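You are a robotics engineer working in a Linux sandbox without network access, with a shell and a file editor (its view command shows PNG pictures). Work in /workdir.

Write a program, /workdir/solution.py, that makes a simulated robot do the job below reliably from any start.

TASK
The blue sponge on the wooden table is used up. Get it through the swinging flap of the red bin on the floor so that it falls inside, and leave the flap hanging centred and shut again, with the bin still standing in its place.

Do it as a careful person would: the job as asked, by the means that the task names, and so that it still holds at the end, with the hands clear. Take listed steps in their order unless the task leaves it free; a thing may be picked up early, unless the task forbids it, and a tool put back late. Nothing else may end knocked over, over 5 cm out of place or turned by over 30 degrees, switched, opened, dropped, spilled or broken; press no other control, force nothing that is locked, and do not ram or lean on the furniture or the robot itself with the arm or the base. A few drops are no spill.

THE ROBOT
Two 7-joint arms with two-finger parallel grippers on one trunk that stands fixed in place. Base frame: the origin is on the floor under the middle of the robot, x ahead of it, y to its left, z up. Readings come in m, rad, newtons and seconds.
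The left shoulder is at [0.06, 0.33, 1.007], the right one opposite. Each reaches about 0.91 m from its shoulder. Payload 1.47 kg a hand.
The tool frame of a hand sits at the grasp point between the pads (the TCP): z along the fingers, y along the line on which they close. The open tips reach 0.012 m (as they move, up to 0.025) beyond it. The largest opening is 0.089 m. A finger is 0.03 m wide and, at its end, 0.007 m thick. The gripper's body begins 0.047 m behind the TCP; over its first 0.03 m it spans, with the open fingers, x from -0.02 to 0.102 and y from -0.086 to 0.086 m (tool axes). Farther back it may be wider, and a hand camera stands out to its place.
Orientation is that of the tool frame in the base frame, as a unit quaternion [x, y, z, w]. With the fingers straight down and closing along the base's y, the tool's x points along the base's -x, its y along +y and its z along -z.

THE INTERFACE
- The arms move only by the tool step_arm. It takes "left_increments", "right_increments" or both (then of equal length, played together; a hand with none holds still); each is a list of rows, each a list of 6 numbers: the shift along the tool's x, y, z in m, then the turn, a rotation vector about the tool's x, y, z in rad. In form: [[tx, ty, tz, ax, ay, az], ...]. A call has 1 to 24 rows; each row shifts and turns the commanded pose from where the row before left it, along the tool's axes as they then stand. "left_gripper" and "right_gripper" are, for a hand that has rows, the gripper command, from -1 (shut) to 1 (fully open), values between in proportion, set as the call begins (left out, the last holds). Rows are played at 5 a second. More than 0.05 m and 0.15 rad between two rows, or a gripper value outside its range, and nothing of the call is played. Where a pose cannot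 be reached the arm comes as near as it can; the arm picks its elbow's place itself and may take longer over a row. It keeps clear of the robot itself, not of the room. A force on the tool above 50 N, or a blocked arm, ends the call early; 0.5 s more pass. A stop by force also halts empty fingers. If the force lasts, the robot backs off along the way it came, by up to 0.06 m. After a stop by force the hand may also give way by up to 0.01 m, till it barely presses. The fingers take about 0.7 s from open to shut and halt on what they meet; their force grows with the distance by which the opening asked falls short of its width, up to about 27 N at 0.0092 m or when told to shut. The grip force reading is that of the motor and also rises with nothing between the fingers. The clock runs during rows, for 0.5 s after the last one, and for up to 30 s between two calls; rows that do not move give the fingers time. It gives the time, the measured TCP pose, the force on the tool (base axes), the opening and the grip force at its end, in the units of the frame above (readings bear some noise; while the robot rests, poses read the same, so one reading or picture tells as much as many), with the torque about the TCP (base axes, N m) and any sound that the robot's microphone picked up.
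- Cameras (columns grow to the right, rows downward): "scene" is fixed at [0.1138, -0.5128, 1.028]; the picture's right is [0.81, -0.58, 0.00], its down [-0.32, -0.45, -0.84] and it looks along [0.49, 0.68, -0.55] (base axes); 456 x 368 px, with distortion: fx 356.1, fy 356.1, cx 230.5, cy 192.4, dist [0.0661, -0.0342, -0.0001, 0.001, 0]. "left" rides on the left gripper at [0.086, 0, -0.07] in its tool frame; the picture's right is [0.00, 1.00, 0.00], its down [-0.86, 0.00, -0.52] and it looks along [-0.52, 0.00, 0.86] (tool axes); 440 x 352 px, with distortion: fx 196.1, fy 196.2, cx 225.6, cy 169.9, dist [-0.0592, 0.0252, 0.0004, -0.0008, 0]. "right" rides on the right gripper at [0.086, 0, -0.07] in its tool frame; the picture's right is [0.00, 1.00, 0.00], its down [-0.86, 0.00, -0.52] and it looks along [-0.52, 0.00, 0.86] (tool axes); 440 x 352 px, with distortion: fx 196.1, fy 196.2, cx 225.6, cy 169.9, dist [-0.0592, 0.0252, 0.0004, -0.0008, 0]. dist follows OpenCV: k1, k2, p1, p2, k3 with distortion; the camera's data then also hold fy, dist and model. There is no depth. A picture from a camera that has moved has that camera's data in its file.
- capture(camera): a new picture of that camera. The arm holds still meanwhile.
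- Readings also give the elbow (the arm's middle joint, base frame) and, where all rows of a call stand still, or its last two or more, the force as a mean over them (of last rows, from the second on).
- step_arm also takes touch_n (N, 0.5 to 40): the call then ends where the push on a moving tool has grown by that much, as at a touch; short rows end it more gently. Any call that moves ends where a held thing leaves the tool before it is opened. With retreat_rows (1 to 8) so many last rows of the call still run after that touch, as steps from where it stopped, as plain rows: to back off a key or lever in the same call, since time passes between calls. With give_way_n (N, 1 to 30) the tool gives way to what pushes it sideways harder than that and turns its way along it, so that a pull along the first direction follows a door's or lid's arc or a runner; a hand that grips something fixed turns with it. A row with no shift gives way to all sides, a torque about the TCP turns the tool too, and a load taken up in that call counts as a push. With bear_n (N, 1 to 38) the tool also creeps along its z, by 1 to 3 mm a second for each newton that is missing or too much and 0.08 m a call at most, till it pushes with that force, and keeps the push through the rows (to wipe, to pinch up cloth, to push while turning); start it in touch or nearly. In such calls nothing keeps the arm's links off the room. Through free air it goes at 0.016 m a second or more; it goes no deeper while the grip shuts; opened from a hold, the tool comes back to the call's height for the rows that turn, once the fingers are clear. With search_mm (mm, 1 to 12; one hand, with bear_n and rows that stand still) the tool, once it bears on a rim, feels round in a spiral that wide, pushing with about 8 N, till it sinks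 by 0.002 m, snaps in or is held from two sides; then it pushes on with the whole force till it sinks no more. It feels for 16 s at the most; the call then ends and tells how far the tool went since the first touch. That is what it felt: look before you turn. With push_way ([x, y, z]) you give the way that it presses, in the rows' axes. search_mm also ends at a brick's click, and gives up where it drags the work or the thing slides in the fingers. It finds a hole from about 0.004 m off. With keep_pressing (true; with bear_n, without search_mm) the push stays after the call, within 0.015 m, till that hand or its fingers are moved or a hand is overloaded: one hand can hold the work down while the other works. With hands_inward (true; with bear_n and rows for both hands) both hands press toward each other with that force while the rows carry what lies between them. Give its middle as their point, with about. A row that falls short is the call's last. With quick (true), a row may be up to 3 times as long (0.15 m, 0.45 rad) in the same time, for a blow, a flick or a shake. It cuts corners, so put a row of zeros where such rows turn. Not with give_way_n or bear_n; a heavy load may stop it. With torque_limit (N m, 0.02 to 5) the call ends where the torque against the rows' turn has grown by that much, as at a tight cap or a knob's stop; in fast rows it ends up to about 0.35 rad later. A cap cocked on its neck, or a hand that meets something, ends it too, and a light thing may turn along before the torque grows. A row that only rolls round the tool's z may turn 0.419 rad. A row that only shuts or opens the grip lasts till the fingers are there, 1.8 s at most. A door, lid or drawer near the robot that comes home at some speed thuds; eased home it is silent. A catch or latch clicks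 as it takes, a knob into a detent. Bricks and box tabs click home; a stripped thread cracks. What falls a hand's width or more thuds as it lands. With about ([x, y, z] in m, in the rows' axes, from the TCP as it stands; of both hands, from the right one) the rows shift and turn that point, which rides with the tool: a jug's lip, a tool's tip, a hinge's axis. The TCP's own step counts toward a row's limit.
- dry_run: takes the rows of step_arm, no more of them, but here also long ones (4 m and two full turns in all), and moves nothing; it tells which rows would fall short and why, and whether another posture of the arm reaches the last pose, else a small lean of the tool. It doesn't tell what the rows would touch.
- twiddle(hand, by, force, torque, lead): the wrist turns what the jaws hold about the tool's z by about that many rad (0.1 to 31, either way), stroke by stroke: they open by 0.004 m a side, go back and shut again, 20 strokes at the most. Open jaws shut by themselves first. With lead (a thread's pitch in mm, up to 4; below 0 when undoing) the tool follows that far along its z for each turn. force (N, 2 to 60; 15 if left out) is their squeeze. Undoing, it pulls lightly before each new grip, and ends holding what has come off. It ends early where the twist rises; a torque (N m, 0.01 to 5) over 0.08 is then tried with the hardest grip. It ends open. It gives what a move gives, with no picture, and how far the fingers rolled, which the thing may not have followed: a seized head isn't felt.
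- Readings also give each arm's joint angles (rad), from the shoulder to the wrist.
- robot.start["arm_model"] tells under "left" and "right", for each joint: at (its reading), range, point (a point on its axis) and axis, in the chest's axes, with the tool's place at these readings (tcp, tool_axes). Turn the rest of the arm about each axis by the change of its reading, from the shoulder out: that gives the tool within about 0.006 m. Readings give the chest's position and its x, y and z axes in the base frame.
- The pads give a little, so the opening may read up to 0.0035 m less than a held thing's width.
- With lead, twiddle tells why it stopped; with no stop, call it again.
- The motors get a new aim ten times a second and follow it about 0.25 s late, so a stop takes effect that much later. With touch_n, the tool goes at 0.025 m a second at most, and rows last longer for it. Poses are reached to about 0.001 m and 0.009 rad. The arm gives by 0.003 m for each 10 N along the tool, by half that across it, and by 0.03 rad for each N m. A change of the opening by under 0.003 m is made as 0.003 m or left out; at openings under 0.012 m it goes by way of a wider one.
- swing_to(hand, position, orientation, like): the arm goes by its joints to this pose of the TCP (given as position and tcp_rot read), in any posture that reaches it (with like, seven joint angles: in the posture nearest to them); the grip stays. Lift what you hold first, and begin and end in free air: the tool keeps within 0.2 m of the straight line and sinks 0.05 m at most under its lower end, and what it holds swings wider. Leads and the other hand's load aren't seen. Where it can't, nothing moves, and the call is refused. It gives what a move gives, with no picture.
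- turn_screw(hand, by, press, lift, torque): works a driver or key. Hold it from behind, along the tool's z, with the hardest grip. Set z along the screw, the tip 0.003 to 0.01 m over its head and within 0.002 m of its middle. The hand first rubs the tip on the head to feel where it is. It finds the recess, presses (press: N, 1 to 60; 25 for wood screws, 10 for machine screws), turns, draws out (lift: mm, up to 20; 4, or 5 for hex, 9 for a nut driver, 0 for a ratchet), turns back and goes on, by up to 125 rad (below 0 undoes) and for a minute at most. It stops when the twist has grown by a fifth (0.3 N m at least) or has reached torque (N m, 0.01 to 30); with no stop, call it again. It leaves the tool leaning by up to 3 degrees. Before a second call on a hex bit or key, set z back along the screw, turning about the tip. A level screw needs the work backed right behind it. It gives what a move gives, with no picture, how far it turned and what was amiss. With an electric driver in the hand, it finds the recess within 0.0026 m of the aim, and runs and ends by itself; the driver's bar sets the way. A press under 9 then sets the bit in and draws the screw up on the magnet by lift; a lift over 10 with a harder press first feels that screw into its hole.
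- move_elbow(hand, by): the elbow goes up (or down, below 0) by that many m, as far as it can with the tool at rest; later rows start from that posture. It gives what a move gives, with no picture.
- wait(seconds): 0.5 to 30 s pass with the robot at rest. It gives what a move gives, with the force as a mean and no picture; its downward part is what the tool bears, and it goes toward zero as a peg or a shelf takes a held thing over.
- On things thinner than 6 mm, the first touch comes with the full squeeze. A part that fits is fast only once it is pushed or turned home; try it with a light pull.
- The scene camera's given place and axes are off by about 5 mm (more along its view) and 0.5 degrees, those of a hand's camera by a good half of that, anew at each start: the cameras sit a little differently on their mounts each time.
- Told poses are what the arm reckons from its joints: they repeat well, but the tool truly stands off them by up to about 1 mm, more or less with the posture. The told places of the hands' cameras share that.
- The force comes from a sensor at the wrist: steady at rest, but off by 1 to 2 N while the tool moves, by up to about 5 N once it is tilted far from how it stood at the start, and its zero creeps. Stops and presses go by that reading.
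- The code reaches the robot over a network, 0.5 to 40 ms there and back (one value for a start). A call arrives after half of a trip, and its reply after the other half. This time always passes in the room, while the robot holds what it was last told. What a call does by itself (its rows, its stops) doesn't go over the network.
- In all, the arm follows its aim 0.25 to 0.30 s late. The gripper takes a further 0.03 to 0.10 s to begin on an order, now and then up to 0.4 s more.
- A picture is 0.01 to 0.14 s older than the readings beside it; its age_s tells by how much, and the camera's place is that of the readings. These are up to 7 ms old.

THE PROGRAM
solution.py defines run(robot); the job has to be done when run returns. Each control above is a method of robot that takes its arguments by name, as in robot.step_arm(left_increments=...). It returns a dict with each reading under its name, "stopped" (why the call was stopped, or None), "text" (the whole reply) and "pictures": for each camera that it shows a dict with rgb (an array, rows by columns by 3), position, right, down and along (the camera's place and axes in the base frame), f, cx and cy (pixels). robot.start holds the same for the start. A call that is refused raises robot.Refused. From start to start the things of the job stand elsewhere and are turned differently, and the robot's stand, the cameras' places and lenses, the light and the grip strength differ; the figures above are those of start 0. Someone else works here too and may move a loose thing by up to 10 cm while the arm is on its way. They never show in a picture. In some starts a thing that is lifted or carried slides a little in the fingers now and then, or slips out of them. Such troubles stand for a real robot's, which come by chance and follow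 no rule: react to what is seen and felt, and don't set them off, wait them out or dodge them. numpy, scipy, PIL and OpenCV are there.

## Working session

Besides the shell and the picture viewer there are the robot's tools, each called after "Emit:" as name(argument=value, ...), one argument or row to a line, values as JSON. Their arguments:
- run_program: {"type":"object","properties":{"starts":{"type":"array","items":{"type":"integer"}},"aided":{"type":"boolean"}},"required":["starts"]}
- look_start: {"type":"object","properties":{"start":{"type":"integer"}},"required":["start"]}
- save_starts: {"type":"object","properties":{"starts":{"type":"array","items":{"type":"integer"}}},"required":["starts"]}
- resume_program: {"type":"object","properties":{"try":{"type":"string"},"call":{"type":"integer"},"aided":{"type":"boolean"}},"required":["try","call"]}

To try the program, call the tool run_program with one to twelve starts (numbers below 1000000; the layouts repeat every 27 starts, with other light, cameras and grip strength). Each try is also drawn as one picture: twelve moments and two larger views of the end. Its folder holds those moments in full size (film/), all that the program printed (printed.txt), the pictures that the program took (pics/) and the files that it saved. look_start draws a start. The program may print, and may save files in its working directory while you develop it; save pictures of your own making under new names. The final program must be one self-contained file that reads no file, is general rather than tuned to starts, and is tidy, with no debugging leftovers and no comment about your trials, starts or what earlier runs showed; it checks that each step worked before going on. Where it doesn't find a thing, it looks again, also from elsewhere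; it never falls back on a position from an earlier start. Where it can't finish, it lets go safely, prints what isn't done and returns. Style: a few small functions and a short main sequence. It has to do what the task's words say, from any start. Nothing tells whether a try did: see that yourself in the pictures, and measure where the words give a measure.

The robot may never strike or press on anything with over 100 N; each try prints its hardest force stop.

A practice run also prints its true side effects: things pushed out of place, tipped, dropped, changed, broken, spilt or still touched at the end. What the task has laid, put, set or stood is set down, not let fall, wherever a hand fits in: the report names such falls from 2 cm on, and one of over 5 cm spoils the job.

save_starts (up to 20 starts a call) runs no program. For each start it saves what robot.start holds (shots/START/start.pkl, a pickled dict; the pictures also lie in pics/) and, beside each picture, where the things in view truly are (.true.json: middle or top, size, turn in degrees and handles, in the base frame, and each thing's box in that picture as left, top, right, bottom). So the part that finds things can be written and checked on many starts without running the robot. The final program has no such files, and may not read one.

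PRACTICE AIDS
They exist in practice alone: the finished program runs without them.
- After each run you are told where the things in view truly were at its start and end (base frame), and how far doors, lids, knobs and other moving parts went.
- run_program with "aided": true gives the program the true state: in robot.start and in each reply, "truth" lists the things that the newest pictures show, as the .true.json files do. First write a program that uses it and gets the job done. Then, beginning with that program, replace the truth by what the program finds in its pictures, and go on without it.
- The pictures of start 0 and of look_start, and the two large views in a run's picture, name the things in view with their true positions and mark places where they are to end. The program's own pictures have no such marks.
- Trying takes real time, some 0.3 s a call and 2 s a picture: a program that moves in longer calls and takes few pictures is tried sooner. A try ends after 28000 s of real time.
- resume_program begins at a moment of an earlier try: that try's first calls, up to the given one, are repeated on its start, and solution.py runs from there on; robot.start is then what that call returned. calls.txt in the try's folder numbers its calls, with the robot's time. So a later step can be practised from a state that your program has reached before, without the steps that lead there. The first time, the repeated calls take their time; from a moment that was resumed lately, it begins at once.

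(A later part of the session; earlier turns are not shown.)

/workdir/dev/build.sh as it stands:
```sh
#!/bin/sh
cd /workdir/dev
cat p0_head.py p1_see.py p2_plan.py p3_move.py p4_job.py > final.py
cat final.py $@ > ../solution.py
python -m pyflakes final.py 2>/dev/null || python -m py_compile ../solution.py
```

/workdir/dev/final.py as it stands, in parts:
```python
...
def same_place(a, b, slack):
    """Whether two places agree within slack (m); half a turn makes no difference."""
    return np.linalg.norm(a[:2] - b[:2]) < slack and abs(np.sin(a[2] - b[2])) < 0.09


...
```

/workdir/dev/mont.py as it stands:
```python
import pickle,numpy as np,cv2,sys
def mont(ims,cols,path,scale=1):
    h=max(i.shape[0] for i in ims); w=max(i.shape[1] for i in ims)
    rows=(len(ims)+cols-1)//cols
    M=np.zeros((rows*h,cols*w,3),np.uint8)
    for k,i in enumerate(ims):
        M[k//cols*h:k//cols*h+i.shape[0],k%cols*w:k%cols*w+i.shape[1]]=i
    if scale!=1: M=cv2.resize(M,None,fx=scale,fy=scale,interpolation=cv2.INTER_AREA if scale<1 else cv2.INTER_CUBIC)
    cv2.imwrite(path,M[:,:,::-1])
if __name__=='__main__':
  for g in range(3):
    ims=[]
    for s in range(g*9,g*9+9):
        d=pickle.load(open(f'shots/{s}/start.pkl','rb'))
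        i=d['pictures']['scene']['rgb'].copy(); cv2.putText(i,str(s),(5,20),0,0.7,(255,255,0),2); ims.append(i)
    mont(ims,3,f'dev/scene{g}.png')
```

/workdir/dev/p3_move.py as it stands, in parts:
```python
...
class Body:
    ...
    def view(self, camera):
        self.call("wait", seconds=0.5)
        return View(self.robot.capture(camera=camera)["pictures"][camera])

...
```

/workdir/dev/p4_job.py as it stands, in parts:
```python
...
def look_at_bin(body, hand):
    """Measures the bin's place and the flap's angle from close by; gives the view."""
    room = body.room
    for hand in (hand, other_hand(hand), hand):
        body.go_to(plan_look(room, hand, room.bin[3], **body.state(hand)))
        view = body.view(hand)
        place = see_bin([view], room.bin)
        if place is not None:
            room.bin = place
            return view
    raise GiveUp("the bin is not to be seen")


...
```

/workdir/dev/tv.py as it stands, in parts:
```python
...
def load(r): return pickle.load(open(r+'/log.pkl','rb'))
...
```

View /workdir/dev/v.png

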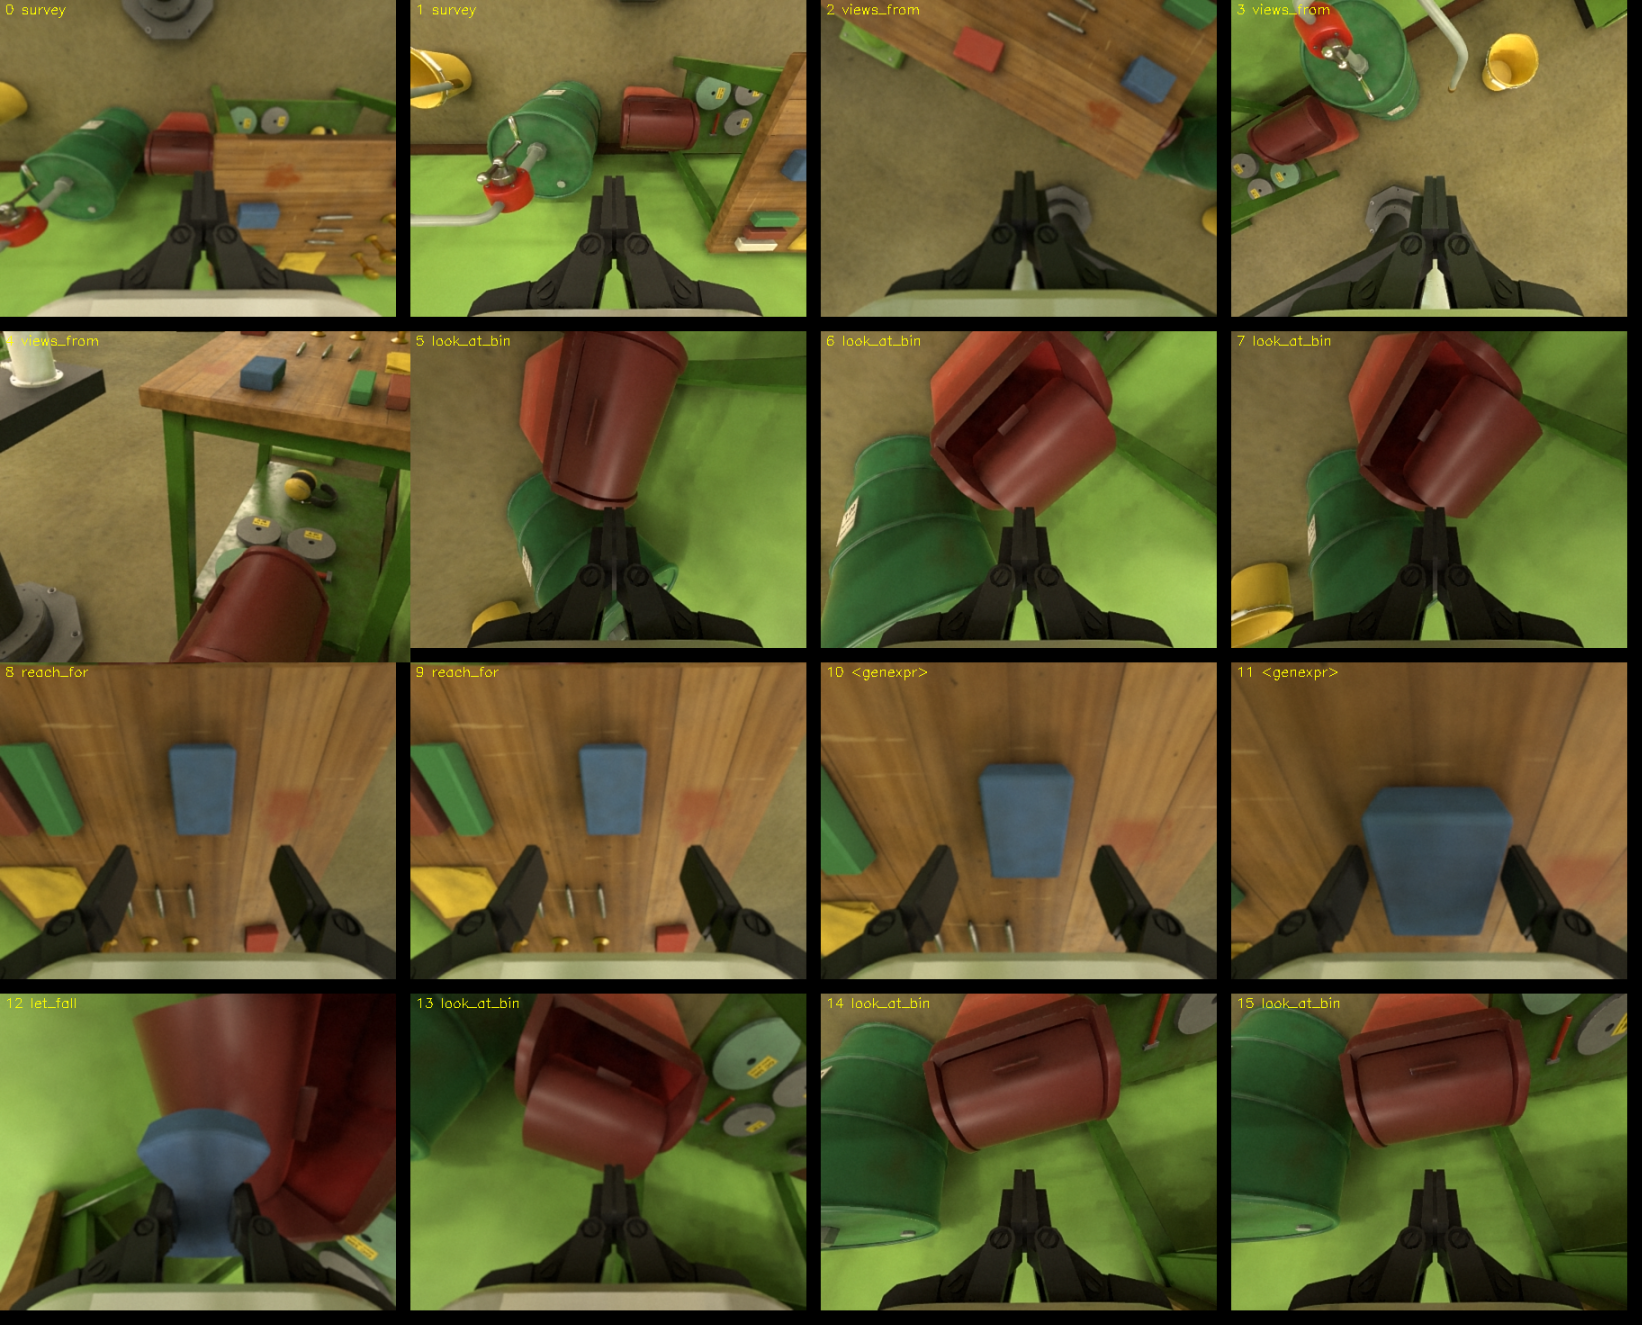

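Emit:
run_program(
  starts=[110,111,112,113,114,115,116,117,118,119,120,121],
)

```text
start 110: the program ran to its end; ended at 182 s after 95 calls; force stops 0; side effects: none; picture: runs/015_start110/film.png
truly, at the start (base frame, m): sponge middle [0.6, 0.32, 0.838]; oily rag bin middle [0.729, -0.013, 0.249], turned -63.0 degrees; drum pump crank middle [0.629, -0.4, 0.789], turned to 0.0 degrees (shut 0.0, open 360.0); oily rag bin flap middle [0.727, -0.014, 0.456], turned to 0.0 degrees (shut 0.0, open -62.0)
truly, at the end (base frame, m): oily rag bin middle [0.729, -0.013, 0.249], turned -63.0 degrees; oily rag bin flap middle [0.727, -0.015, 0.456], turned to -0.8 degrees (shut 0.0, open -62.0); drum pump crank middle [0.629, -0.4, 0.789], turned to 0.0 degrees (shut 0.0, open 360.0)
truly, parts that move: drum pump crank turns from 0 (shut) to 360 (open) degrees: 0 at the start, 0 to 0 on the way, 0 at the end; oily rag bin flap turns from 0 (shut) to -62 (open) degrees: 0 at the start, -0.8 to 59.9 on the way, -0.8 at the end
[4] table (384 197 -0.4) 0.73
[4] bin (726 -13 117.3 -2.0) 0.61
[4] sponge (600 320 89.7) 0.035 [0.93 0.39 0.3 ]
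[5] bin (733 -13 117.1 0.2) 0.86
[5]   push left -4.4 aim -58.0
[6] bin (733 -14 117.0 -59.9) 0.90
[7] sponge (598 319 89.6) 0.035 [0.85 0.41 0.64]
[9]   picked left -4.3 opening 0.0304
[11] bin (732 -13 117.0 -59.4) 0.86
[11]   push left -4.5 aim -3.0
[12] bin (733 -15 116.8 -4.4) 0.89
[12]   push left -4.5 aim 1.4
[13] bin (733 -14 117.0 0.8) 0.88
clock 182.2

start 111: the program ran to its end; ended at 215 s after 115 calls; force stops 0; side effects: none; picture: runs/015_start111/film.png
truly, at the start (base frame, m): sponge middle [0.6, 0.32, 0.838]; oily rag bin middle [0.475, -0.012, 0.249], turned 9.0 degrees; oily rag bin flap middle [0.475, -0.014, 0.456], turned to 0.0 degrees (shut 0.0, open -62.0); drum pump crank middle [0.629, -0.4, 0.789], turned to 0.0 degrees (shut 0.0, open 360.0)
truly, at the end (base frame, m): oily rag bin middle [0.475, -0.012, 0.249], turned 9.0 degrees; oily rag bin flap middle [0.475, -0.014, 0.456], turned to 1.1 degrees (shut 0.0, open -62.0); drum pump crank middle [0.629, -0.4, 0.789], turned to 0.0 degrees (shut 0.0, open 360.0)
truly, parts that move: oily rag bin flap turns from 0 (shut) to -62 (open) degrees: 0 at the start, 0 to 58.3 on the way, 1.1 at the end; drum pump crank turns from 0 (shut) to 360 (open) degrees: 0 at the start, 0 to 0 on the way, 0 at the end
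[4] table (386 199 -0.2) 0.75
[4] bin (475 -12 9.1 4.1) 0.84
[4] sponge (600 320 90.3) 0.035 [0.93 0.29 0.28]
[5] bin (478 -18 8.7 1.1) 0.85
[5]   push right -3.5 aim 58.0
[6] bin (477 -18 8.9 51.4) 0.80
[6]   push right -3.5 aim 64.6
[7] bin (479 -17 8.8 58.5) 0.76
[8] sponge (600 324 89.8) 0.035 [0.8  0.41 0.64]
[10]   picked left -4.3 opening 0.0299
[12] bin (474 -6 9.2 58.4) 0.79
[12]   push left -3.4 aim 3.0
[13] bin (475 -6 9.1 7.5) 0.84
[13]   push left -3.4 aim -4.5
[14] bin (474 -7 9.2 1.2) 0.86
clock 215.0

start 112: the program ran to its end; ended at 199 s after 103 calls; force stops 0; side effects: none; picture: runs/015_start112/film.png
truly, at the start (base frame, m): sponge middle [0.6, 0.32, 0.838]; oily rag bin middle [0.56, -0.036, 0.249], turned 146.0 degrees; drum pump crank middle [0.629, -0.4, 0.789], turned to 0.0 degrees (shut 0.0, open 360.0); oily rag bin flap middle [0.561, -0.034, 0.456], turned to 0.0 degrees (shut 0.0, open -62.0)
truly, at the end (base frame, m): oily rag bin middle [0.56, -0.036, 0.249], turned 146.0 degrees; oily rag bin flap middle [0.562, -0.034, 0.456], turned to -1.3 degrees (shut 0.0, open -62.0); drum pump crank middle [0.629, -0.4, 0.789], turned to 0.0 degrees (shut 0.0, open 360.0)
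truly, parts that move: drum pump crank turns from 0 (shut) to 360 (open) degrees: 0 at the start, 0 to 0 on the way, 0 at the end; oily rag bin flap turns from 0 (shut) to -62 (open) degrees: 0 at the start, -56.6 to 0 on the way, -1.3 at the end
[4] table (383 197 -0.0) 0.77
[4] bin (558 -36 145.8 -3.8) 0.73
[4] sponge (599 321 89.9) 0.035 [0.94 0.28 0.2 ]
[5] bin (557 -36 146.0 0.1) 0.79
[5]   push right -3.5 aim -58.0
[6] bin (556 -34 146.0 -56.3) 0.84
[7] sponge (600 316 90.0) 0.035 [0.83 0.42 0.64]
[8] sponge (600 316 90.0) 0.035 [0.83 0.43 0.63]
[10]   picked left -4.3 opening 0.0308
[12] bin (559 -40 145.9 -56.6) 0.85
[12]   push left -3.4 aim -3.0
[13] bin (559 -40 146.2 -2.0) 0.79
[13]   push left -3.4 aim -1.0
[14] bin (558 -40 145.9 -1.4) 0.82
clock 199.1

start 113: the program ran to its end; ended at 190 s after 99 calls; force stops 0; side effects: none; picture: runs/015_start113/film.png
truly, at the start (base frame, m): sponge middle [0.6, 0.32, 0.838]; oily rag bin middle [0.442, -0.057, 0.249], turned 152.0 degrees; drum pump crank middle [0.629, -0.4, 0.789], turned to 0.0 degrees (shut 0.0, open 360.0); oily rag bin flap middle [0.443, -0.055, 0.456], turned to 0.0 degrees (shut 0.0, open -62.0)
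truly, at the end (base frame, m): oily rag bin middle [0.442, -0.057, 0.249], turned 152.0 degrees; oily rag bin flap middle [0.443, -0.055, 0.456], turned to -0.1 degrees (shut 0.0, open -62.0); drum pump crank middle [0.629, -0.4, 0.789], turned to 0.0 degrees (shut 0.0, open 360.0)
truly, parts that move: drum pump crank turns from 0 (shut) to 360 (open) degrees: 0 at the start, 0 to 0 on the way, 0 at the end; oily rag bin flap turns from 0 (shut) to -62 (open) degrees: 0 at the start, -60.2 to 0 on the way, -0.1 at the end
[4] table (385 197 -0.1) 0.67
[4] bin (443 -57 151.9 1.8) 0.66
[4] sponge (600 322 89.8) 0.035 [0.95 0.33 0.33]
[5] bin (442 -53 151.8 0.1) 0.81
[5]   push right -3.4 aim -58.0
[6] bin (443 -62 152.2 -60.8) 0.82
[7] sponge (597 320 90.0) 0.035 [0.83 0.43 0.63]
[9]   picked left -4.3 opening 0.0309
[11] bin (441 -54 151.9 -60.2) 0.85
[11]   push left -3.4 aim -3.0
[12] bin (440 -54 152.1 -6.1) 0.80
[12]   push left -3.4 aim 3.1
[13] bin (440 -54 152.0 -0.7) 0.78
clock 189.6

start 114: the program ran to its end; ended at 209 s after 105 calls; force stops 0; side effects: none; picture: runs/015_start114/film.png
truly, at the start (base frame, m): sponge middle [0.6, 0.32, 0.838]; oily rag bin middle [0.636, -0.018, 0.249], turned -106.0 degrees; drum pump crank middle [0.629, -0.4, 0.789], turned to 0.0 degrees (shut 0.0, open 360.0); oily rag bin flap middle [0.634, -0.017, 0.456], turned to 0.0 degrees (shut 0.0, open -62.0)
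truly, at the end (base frame, m): oily rag bin middle [0.636, -0.018, 0.249], turned -106.0 degrees; oily rag bin flap middle [0.634, -0.018, 0.456], turned to 1.4 degrees (shut 0.0, open -62.0); abrasive pad middle [0.47, 0.7, 0.831]; blunt centre punch middle [0.625, 0.55, 0.826], turned -88.0 degrees
truly, parts that move: drum pump crank turns from 0 (shut) to 360 (open) degrees: 0 at the start, 0 to 0 on the way, 0 at the end; oily rag bin flap turns from 0 (shut) to -62 (open) degrees: 0 at the start, 0 to 54.8 on the way, 1.4 at the end
[4] table (387 195 -0.1) 0.69
[4] bin (634 -17 74.0 -0.9) 0.64
[4] sponge (600 319 89.7) 0.035 [0.92 0.32 0.32]
[5] bin (634 -17 74.0 0.5) 0.84
[5]   push right -3.7 aim -58.0
[6] bin (634 -19 73.9 -54.5) 0.87
[7] sponge (599 322 89.7) 0.035 [0.82 0.43 0.65]
[9]   picked left -4.3 opening 0.0296
[11] bin (635 -19 73.6 -54.7) 0.83
[11]   push right -3.5 aim -3.0
[12] bin (633 -17 74.1 -1.9) 0.82
[12]   push right -3.5 aim -1.1
[13] bin (633 -17 74.1 -0.9) 0.87
clock 209.3

start 115: the program ran to its end; ended at 196 s after 102 calls; force stops 0; side effects: none; picture: runs/015_start115/film.png
truly, at the start (base frame, m): sponge middle [0.6, 0.37, 0.838]; oily rag bin middle [0.594, 0.076, 0.249], turned 17.0 degrees; drum pump crank middle [0.629, -0.35, 0.789], turned to 0.0 degrees (shut 0.0, open 360.0); oily rag bin flap middle [0.595, 0.074, 0.456], turned to 0.0 degrees (shut 0.0, open -62.0)
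truly, at the end (base frame, m): oily rag bin middle [0.594, 0.076, 0.249], turned 17.0 degrees; oily rag bin flap middle [0.595, 0.074, 0.456], turned to 1.2 degrees (shut 0.0, open -62.0); abrasive pad middle [0.47, 0.75, 0.831]; blunt centre punch middle [0.625, 0.6, 0.826], turned -88.0 degrees
truly, parts that move: drum pump crank turns from 0 (shut) to 360 (open) degrees: 0 at the start, 0 to 0 on the way, 0 at the end; oily rag bin flap turns from 0 (shut) to -62 (open) degrees: 0 at the start, 0 to 59.6 on the way, 1.2 at the end
[4] table (387 246 0.0) 0.76
[4] bin (595 75 16.7 -0.2) 0.79
[4] sponge (600 370 89.8) 0.035 [0.93 0.45 0.22]
[5] bin (595 78 17.1 0.1) 0.82
[5]   push right -3.9 aim 58.0
[6] bin (595 78 17.1 59.5) 0.80
[7] sponge (598 369 89.9) 0.035 [0.85 0.42 0.65]
[9]   picked left -4.3 opening 0.0307
[11] bin (592 81 16.6 59.6) 0.86
[11]   push right -3.4 aim 3.0
[12] bin (595 79 17.0 7.1) 0.82
[12]   push right -3.4 aim -4.1
[13] bin (595 78 17.2 1.1) 0.83
clock 195.8

start 116: the program ran to its end; ended at 220 s after 117 calls; force stops 0; side effects: none; picture: runs/015_start116/film.png
truly, at the start (base frame, m): sponge middle [0.65, 0.32, 0.838]; oily rag bin middle [0.674, -0.011, 0.249], turned -171.0 degrees; drum pump crank middle [0.679, -0.4, 0.789], turned to 0.0 degrees (shut 0.0, open 360.0); oily rag bin flap middle [0.674, -0.009, 0.456], turned to 0.0 degrees (shut 0.0, open -62.0)
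truly, at the end (base frame, m): sponge middle [0.683, -0.029, 0.022]; oily rag bin middle [0.674, -0.011, 0.249], turned -171.0 degrees; oily rag bin flap middle [0.674, -0.009, 0.456], turned to 0.8 degrees (shut 0.0, open -62.0); drum pump crank middle [0.679, -0.4, 0.789], turned to 0.0 degrees (shut 0.0, open 360.0)
truly, parts that move: drum pump crank turns from 0 (shut) to 360 (open) degrees: 0 at the start, 0 to 0 on the way, 0 at the end; oily rag bin flap turns from 0 (shut) to -62 (open) degrees: 0 at the start, 0 to 62 on the way, 0.8 at the end
[4] table (436 195 0.2) 0.67
[4] bin (676 -16 9.5 -1.0) 0.66
[4] sponge (651 316 90.7) 0.035 [0.88 0.45 0.29]
[5] bin (676 -2 9.3 -0.9) 0.80
[5]   push left -4.1 aim -58.0
[6] bin (671 -18 9.5 -49.1) 0.69
[6]   push left -3.9 aim -58.0
[7] bin (673 -18 9.3 -62.3) 0.74
[8] sponge (647 315 90.1) 0.035 [0.87 0.41 0.65]
[10]   picked left -4.3 opening 0.0291
[12] bin (675 -19 9.3 -62.3) 0.73
[12]   push right -3.4 aim -3.0
[13] bin (676 -10 9.1 -9.0) 0.79
[13]   push right -3.4 aim 6.0
[14] bin (676 -10 9.1 -1.2) 0.84
clock 220.1

start 117: the program ran to its end; ended at 205 s after 107 calls; force stops 0; side effects: none; picture: runs/015_start117/film.png
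truly, at the start (base frame, m): sponge middle [0.6, 0.32, 0.838]; oily rag bin middle [0.698, -0.054, 0.249], turned -154.0 degrees; drum pump crank middle [0.629, -0.4, 0.789], turned to 0.0 degrees (shut 0.0, open 360.0); oily rag bin flap middle [0.697, -0.052, 0.456], turned to 0.0 degrees (shut 0.0, open -62.0)
truly, at the end (base frame, m): oily rag bin middle [0.698, -0.054, 0.249], turned -154.0 degrees; oily rag bin flap middle [0.697, -0.052, 0.456], turned to -0.6 degrees (shut 0.0, open -62.0); polishing compound middle [0.785, 0.32, 0.834], turned -90.0 degrees; polishing compound middle [0.845, 0.32, 0.834], turned -90.0 degrees; polishing compound middle [0.905, 0.32, 0.834], turned -90.0 degrees
truly, parts that move: drum pump crank turns from 0 (shut) to 360 (open) degrees: 0 at the start, 0 to 0 on the way, 0 at the end; oily rag bin flap turns from 0 (shut) to -62 (open) degrees: 0 at the start, -0.6 to 53 on the way, -0.6 at the end
[4] table (382 196 -0.4) 0.69
[4] bin (696 -58 26.1 -0.0) 0.69
[4] sponge (601 320 90.0) 0.035 [0.94 0.43 0.35]
[5] bin (696 -53 25.7 -0.2) 0.87
[5]   push right -4.1 aim -58.0
[6] bin (696 -52 25.8 -52.8) 0.85
[7] sponge (601 318 89.8) 0.035 [0.82 0.3  0.63]
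[9]   picked left -4.3 opening 0.0288
[11] bin (696 -54 26.0 -52.7) 0.79
[11]   push right -3.8 aim -3.0
[12] bin (697 -53 25.7 -4.2) 0.87
[12]   push right -3.8 aim 1.2
[13] bin (697 -52 25.5 -0.0) 0.85
clock 205.1

start 118: the program ran to its end; ended at 199 s after 105 calls; force stops 0; side effects: none; picture: runs/015_start118/film.png
truly, at the start (base frame, m): sponge middle [0.6, 0.32, 0.838]; oily rag bin middle [0.546, 0.037, 0.249], turned 33.0 degrees; drum pump crank middle [0.629, -0.4, 0.789], turned to 0.0 degrees (shut 0.0, open 360.0); oily rag bin flap middle [0.547, 0.035, 0.456], turned to 0.0 degrees (shut 0.0, open -62.0)
truly, at the end (base frame, m): oily rag bin middle [0.546, 0.037, 0.249], turned 33.0 degrees; oily rag bin flap middle [0.548, 0.034, 0.456], turned to -1.0 degrees (shut 0.0, open -62.0); drum pump crank middle [0.629, -0.4, 0.789], turned to 0.0 degrees (shut 0.0, open 360.0)
truly, parts that move: drum pump crank turns from 0 (shut) to 360 (open) degrees: 0 at the start, 0 to 0 on the way, 0 at the end; oily rag bin flap turns from 0 (shut) to -62 (open) degrees: 0 at the start, -1 to 59.9 on the way, -1 at the end
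[4] table (385 195 -0.1) 0.71
[4] bin (546 37 32.9 2.8) 0.78
[4] sponge (601 321 89.7) 0.035 [0.95 0.28 0.31]
[5] bin (546 39 32.5 -0.3) 0.87
[5]   push right -3.7 aim 58.0
[6] bin (546 39 32.7 59.5) 0.77
[7] sponge (602 316 89.8) 0.035 [0.83 0.39 0.64]
[8] sponge (603 315 89.9) 0.035 [0.83 0.42 0.64]
[10]   picked left -4.3 opening 0.0285
[12] bin (550 35 32.6 60.1) 0.78
[12]   push left -3.4 aim 3.0
[13] bin (550 35 32.6 2.8) 0.83
[13]   push left -3.4 aim 0.2
[14] bin (549 35 32.5 -0.5) 0.85
clock 199.4

start 119: the program ran to its end; ended at 217 s after 115 calls; force stops 0; side effects: none; picture: runs/015_start119/film.png
truly, at the start (base frame, m): sponge middle [0.65, 0.37, 0.838]; oily rag bin middle [0.548, -0.003, 0.249], turned -151.0 degrees; drum pump crank middle [0.679, -0.35, 0.789], turned to 0.0 degrees (shut 0.0, open 360.0); oily rag bin flap middle [0.547, -0.001, 0.456], turned to 0.0 degrees (shut 0.0, open -62.0)
truly, at the end (base frame, m): oily rag bin middle [0.548, -0.003, 0.249], turned -151.0 degrees; oily rag bin flap middle [0.547, -0.001, 0.456], turned to 0.3 degrees (shut 0.0, open -62.0); abrasive pad middle [0.52, 0.75, 0.831]
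truly, parts that move: drum pump crank turns from 0 (shut) to 360 (open) degrees: 0 at the start, 0 to 0 on the way, 0 at the end; oily rag bin flap turns from 0 (shut) to -62 (open) degrees: 0 at the start, 0 to 53.6 on the way, 0.3 at the end
[4] table (436 242 -0.2) 0.64
[4] bin (547 -4 28.7 3.4) 0.78
[4] sponge (649 370 90.0) 0.035 [0.91 0.41 0.34]
[5] bin (543 -1 28.5 -0.6) 0.80
[5]   push right -3.6 aim -58.0
[6] bin (549 -9 28.5 -53.8) 0.76
[7] sponge (648 374 89.7) 0.035 [0.81 0.42 0.65]
[9]   picked left -4.3 opening 0.0291
[11] bin (543 -2 28.7 -54.2) 0.79
[11]   push right -3.4 aim -3.0
[12] bin (549 -10 28.2 -2.3) 0.80
[12]   push right -3.4 aim -0.7
[13] bin (549 -10 28.5 -1.1) 0.80
clock 217.2

start 120: the program ran to its end; ended at 215 s after 115 calls; force stops 0; side effects: none; picture: runs/015_start120/film.png
truly, at the start (base frame, m): sponge middle [0.65, 0.32, 0.838]; oily rag bin middle [0.426, 0.061, 0.249], turned 65.0 degrees; drum pump crank middle [0.679, -0.4, 0.789], turned to 0.0 degrees (shut 0.0, open 360.0); oily rag bin flap middle [0.428, 0.06, 0.456], turned to 0.0 degrees (shut 0.0, open -62.0)
truly, at the end (base frame, m): oily rag bin middle [0.426, 0.061, 0.249], turned 65.0 degrees; oily rag bin flap middle [0.428, 0.06, 0.456], turned to 0.6 degrees (shut 0.0, open -62.0); drum pump crank middle [0.679, -0.4, 0.789], turned to 0.0 degrees (shut 0.0, open 360.0)
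truly, parts that move: drum pump crank turns from 0 (shut) to 360 (open) degrees: 0 at the start, 0 to 0 on the way, 0 at the end; oily rag bin flap turns from 0 (shut) to -62 (open) degrees: 0 at the start, 0 to 58.8 on the way, 0.6 at the end
[4] table (436 200 -0.3) 0.63
[4] bin (428 63 65.0 -0.8) 0.71
[4] sponge (653 318 89.4) 0.035 [0.88 0.48 0.26]
[5] bin (426 64 65.1 -0.2) 0.86
[5]   push right -3.6 aim 58.0
[6] bin (426 62 65.1 58.8) 0.81
[7] sponge (649 324 89.6) 0.035 [0.84 0.4  0.62]
[8] sponge (650 323 89.6) 0.035 [0.81 0.37 0.63]
[10]   picked left -4.3 opening 0.0300
[12] bin (421 65 64.6 58.3) 0.71
[12]   push left -3.4 aim 3.0
[13] bin (421 65 64.5 7.7) 0.78
[13]   push left -3.4 aim -4.7
[14] bin (421 66 64.5 1.6) 0.77
[14]   push left -3.4 aim -6.2
[15] bin (420 64 64.6 0.6) 0.77
clock 215.2

start 121: the program ran to its end; ended at 210 s after 111 calls; force stops 0; side effects: none; picture: runs/015_start121/film.png
truly, at the start (base frame, m): sponge middle [0.6, 0.37, 0.838]; oily rag bin middle [0.502, 0.096, 0.249], turned -11.0 degrees; drum pump crank middle [0.629, -0.35, 0.789], turned to 0.0 degrees (shut 0.0, open 360.0); oily rag bin flap middle [0.502, 0.094, 0.456], turned to 0.0 degrees (shut 0.0, open -62.0)
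truly, at the end (base frame, m): oily rag bin middle [0.502, 0.096, 0.249], turned -11.0 degrees; oily rag bin flap middle [0.502, 0.094, 0.456], turned to 0.1 degrees (shut 0.0, open -62.0); drum pump crank middle [0.629, -0.35, 0.789], turned to 0.0 degrees (shut 0.0, open 360.0); abrasive pad middle [0.47, 0.75, 0.831]
truly, parts that move: drum pump crank turns from 0 (shut) to 360 (open) degrees: 0 at the start, 0 to 0 on the way, 0 at the end; oily rag bin flap turns from 0 (shut) to -62 (open) degrees: 0 at the start, 0 to 56.7 on the way, 0.1 at the end
[4] table (385 244 -0.0) 0.65
[4] bin (501 93 169.6 0.5) 0.80
[4] sponge (601 373 90.2) 0.035 [0.88 0.39 0.27]
[5] bin (504 89 169.7 -0.0) 0.80
[5]   push left -3.5 aim -58.0
[6] bin (506 89 169.3 -51.7) 0.87
[6]   push left -3.5 aim -64.3
[7] bin (505 90 169.3 -57.1) 0.81
[8] sponge (600 376 90.0) 0.035 [0.78 0.38 0.66]
[10]   picked left -4.3 opening 0.0287
[12] bin (506 90 169.4 -57.0) 0.83
[12]   push right -3.4 aim -3.0
[13] bin (502 94 169.4 -1.8) 0.84
[13]   push right -3.4 aim -1.2
[14] bin (502 94 169.5 -0.6) 0.81
clock 210.4
```

```bash
cd /workdir; ls runs | tail -14; cat > dev/sheet.py <<'E'
import sys,pickle,cv2,glob
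sys.path.insert(0,'/workdir/dev')
from mont import mont
ims=[]
for r in sorted(glob.glob('/workdir/runs/%s_*'%sys.argv[1])):
    L=pickle.load(open(r+'/log.pkl','rb'))
    k=max(i for i,l in enumerate(L) if l[0]=='let_fall')
    for j in (k,k+1,len(L)-1):
        i=L[j][2]['rgb'].copy(); cv2.putText(i,r.split('start')[-1]+' '+L[j][0],(5,25),0,0.8,(255,255,0),2); ims.append(i)
mont(ims,6,'/workdir/dev/v.png',0.55)
E
python dev/sheet.py 015
```

```text
014_start54
014_start55
015_start110
015_start111
015_start112
015_start113
015_start114
015_start115
015_start116
015_start117
015_start118
015_start119
015_start120
015_start121
```

View /workdir/dev/v.png

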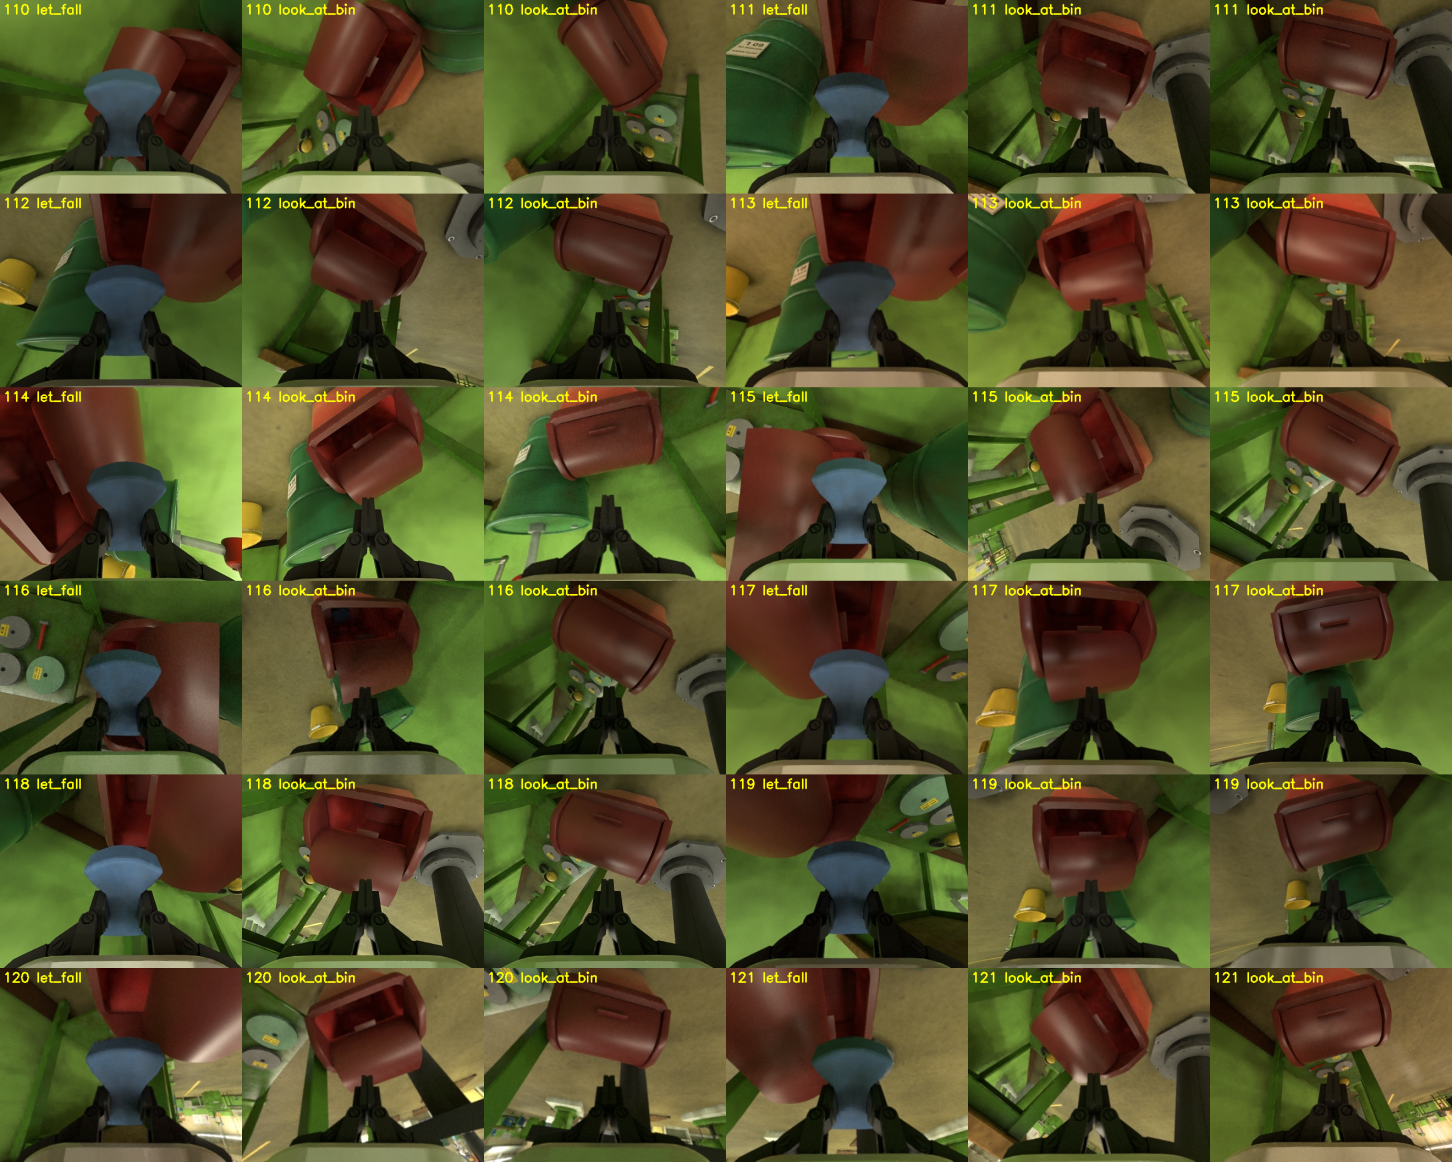

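```bash
cd /workdir/dev; python - <<'E'
def sub(f,a,b):
    s=open(f).read();assert s.count(a)==1,(f,a,s.count(a));open(f,'w').write(s.replace(a,b))
sub('p4_job.py','''            room.bin = place
            return view''','''            if same_place(place, room.bin, 0.018):
                place[:3] = 0.75 * room.bin[:3] + 0.25 * place[:3]
            room.bin = place
            return view''')
sub('p4_job.py','''    """Measures the bin's place and the flap's angle from close by; gives the view."""''','''    """Measures the flap's angle from close by and refines the bin's place; gives the view."""''')
E
./build.sh p9_debug.py; rm -rf /workdir/__pycache__
```

```text
(no output)
```

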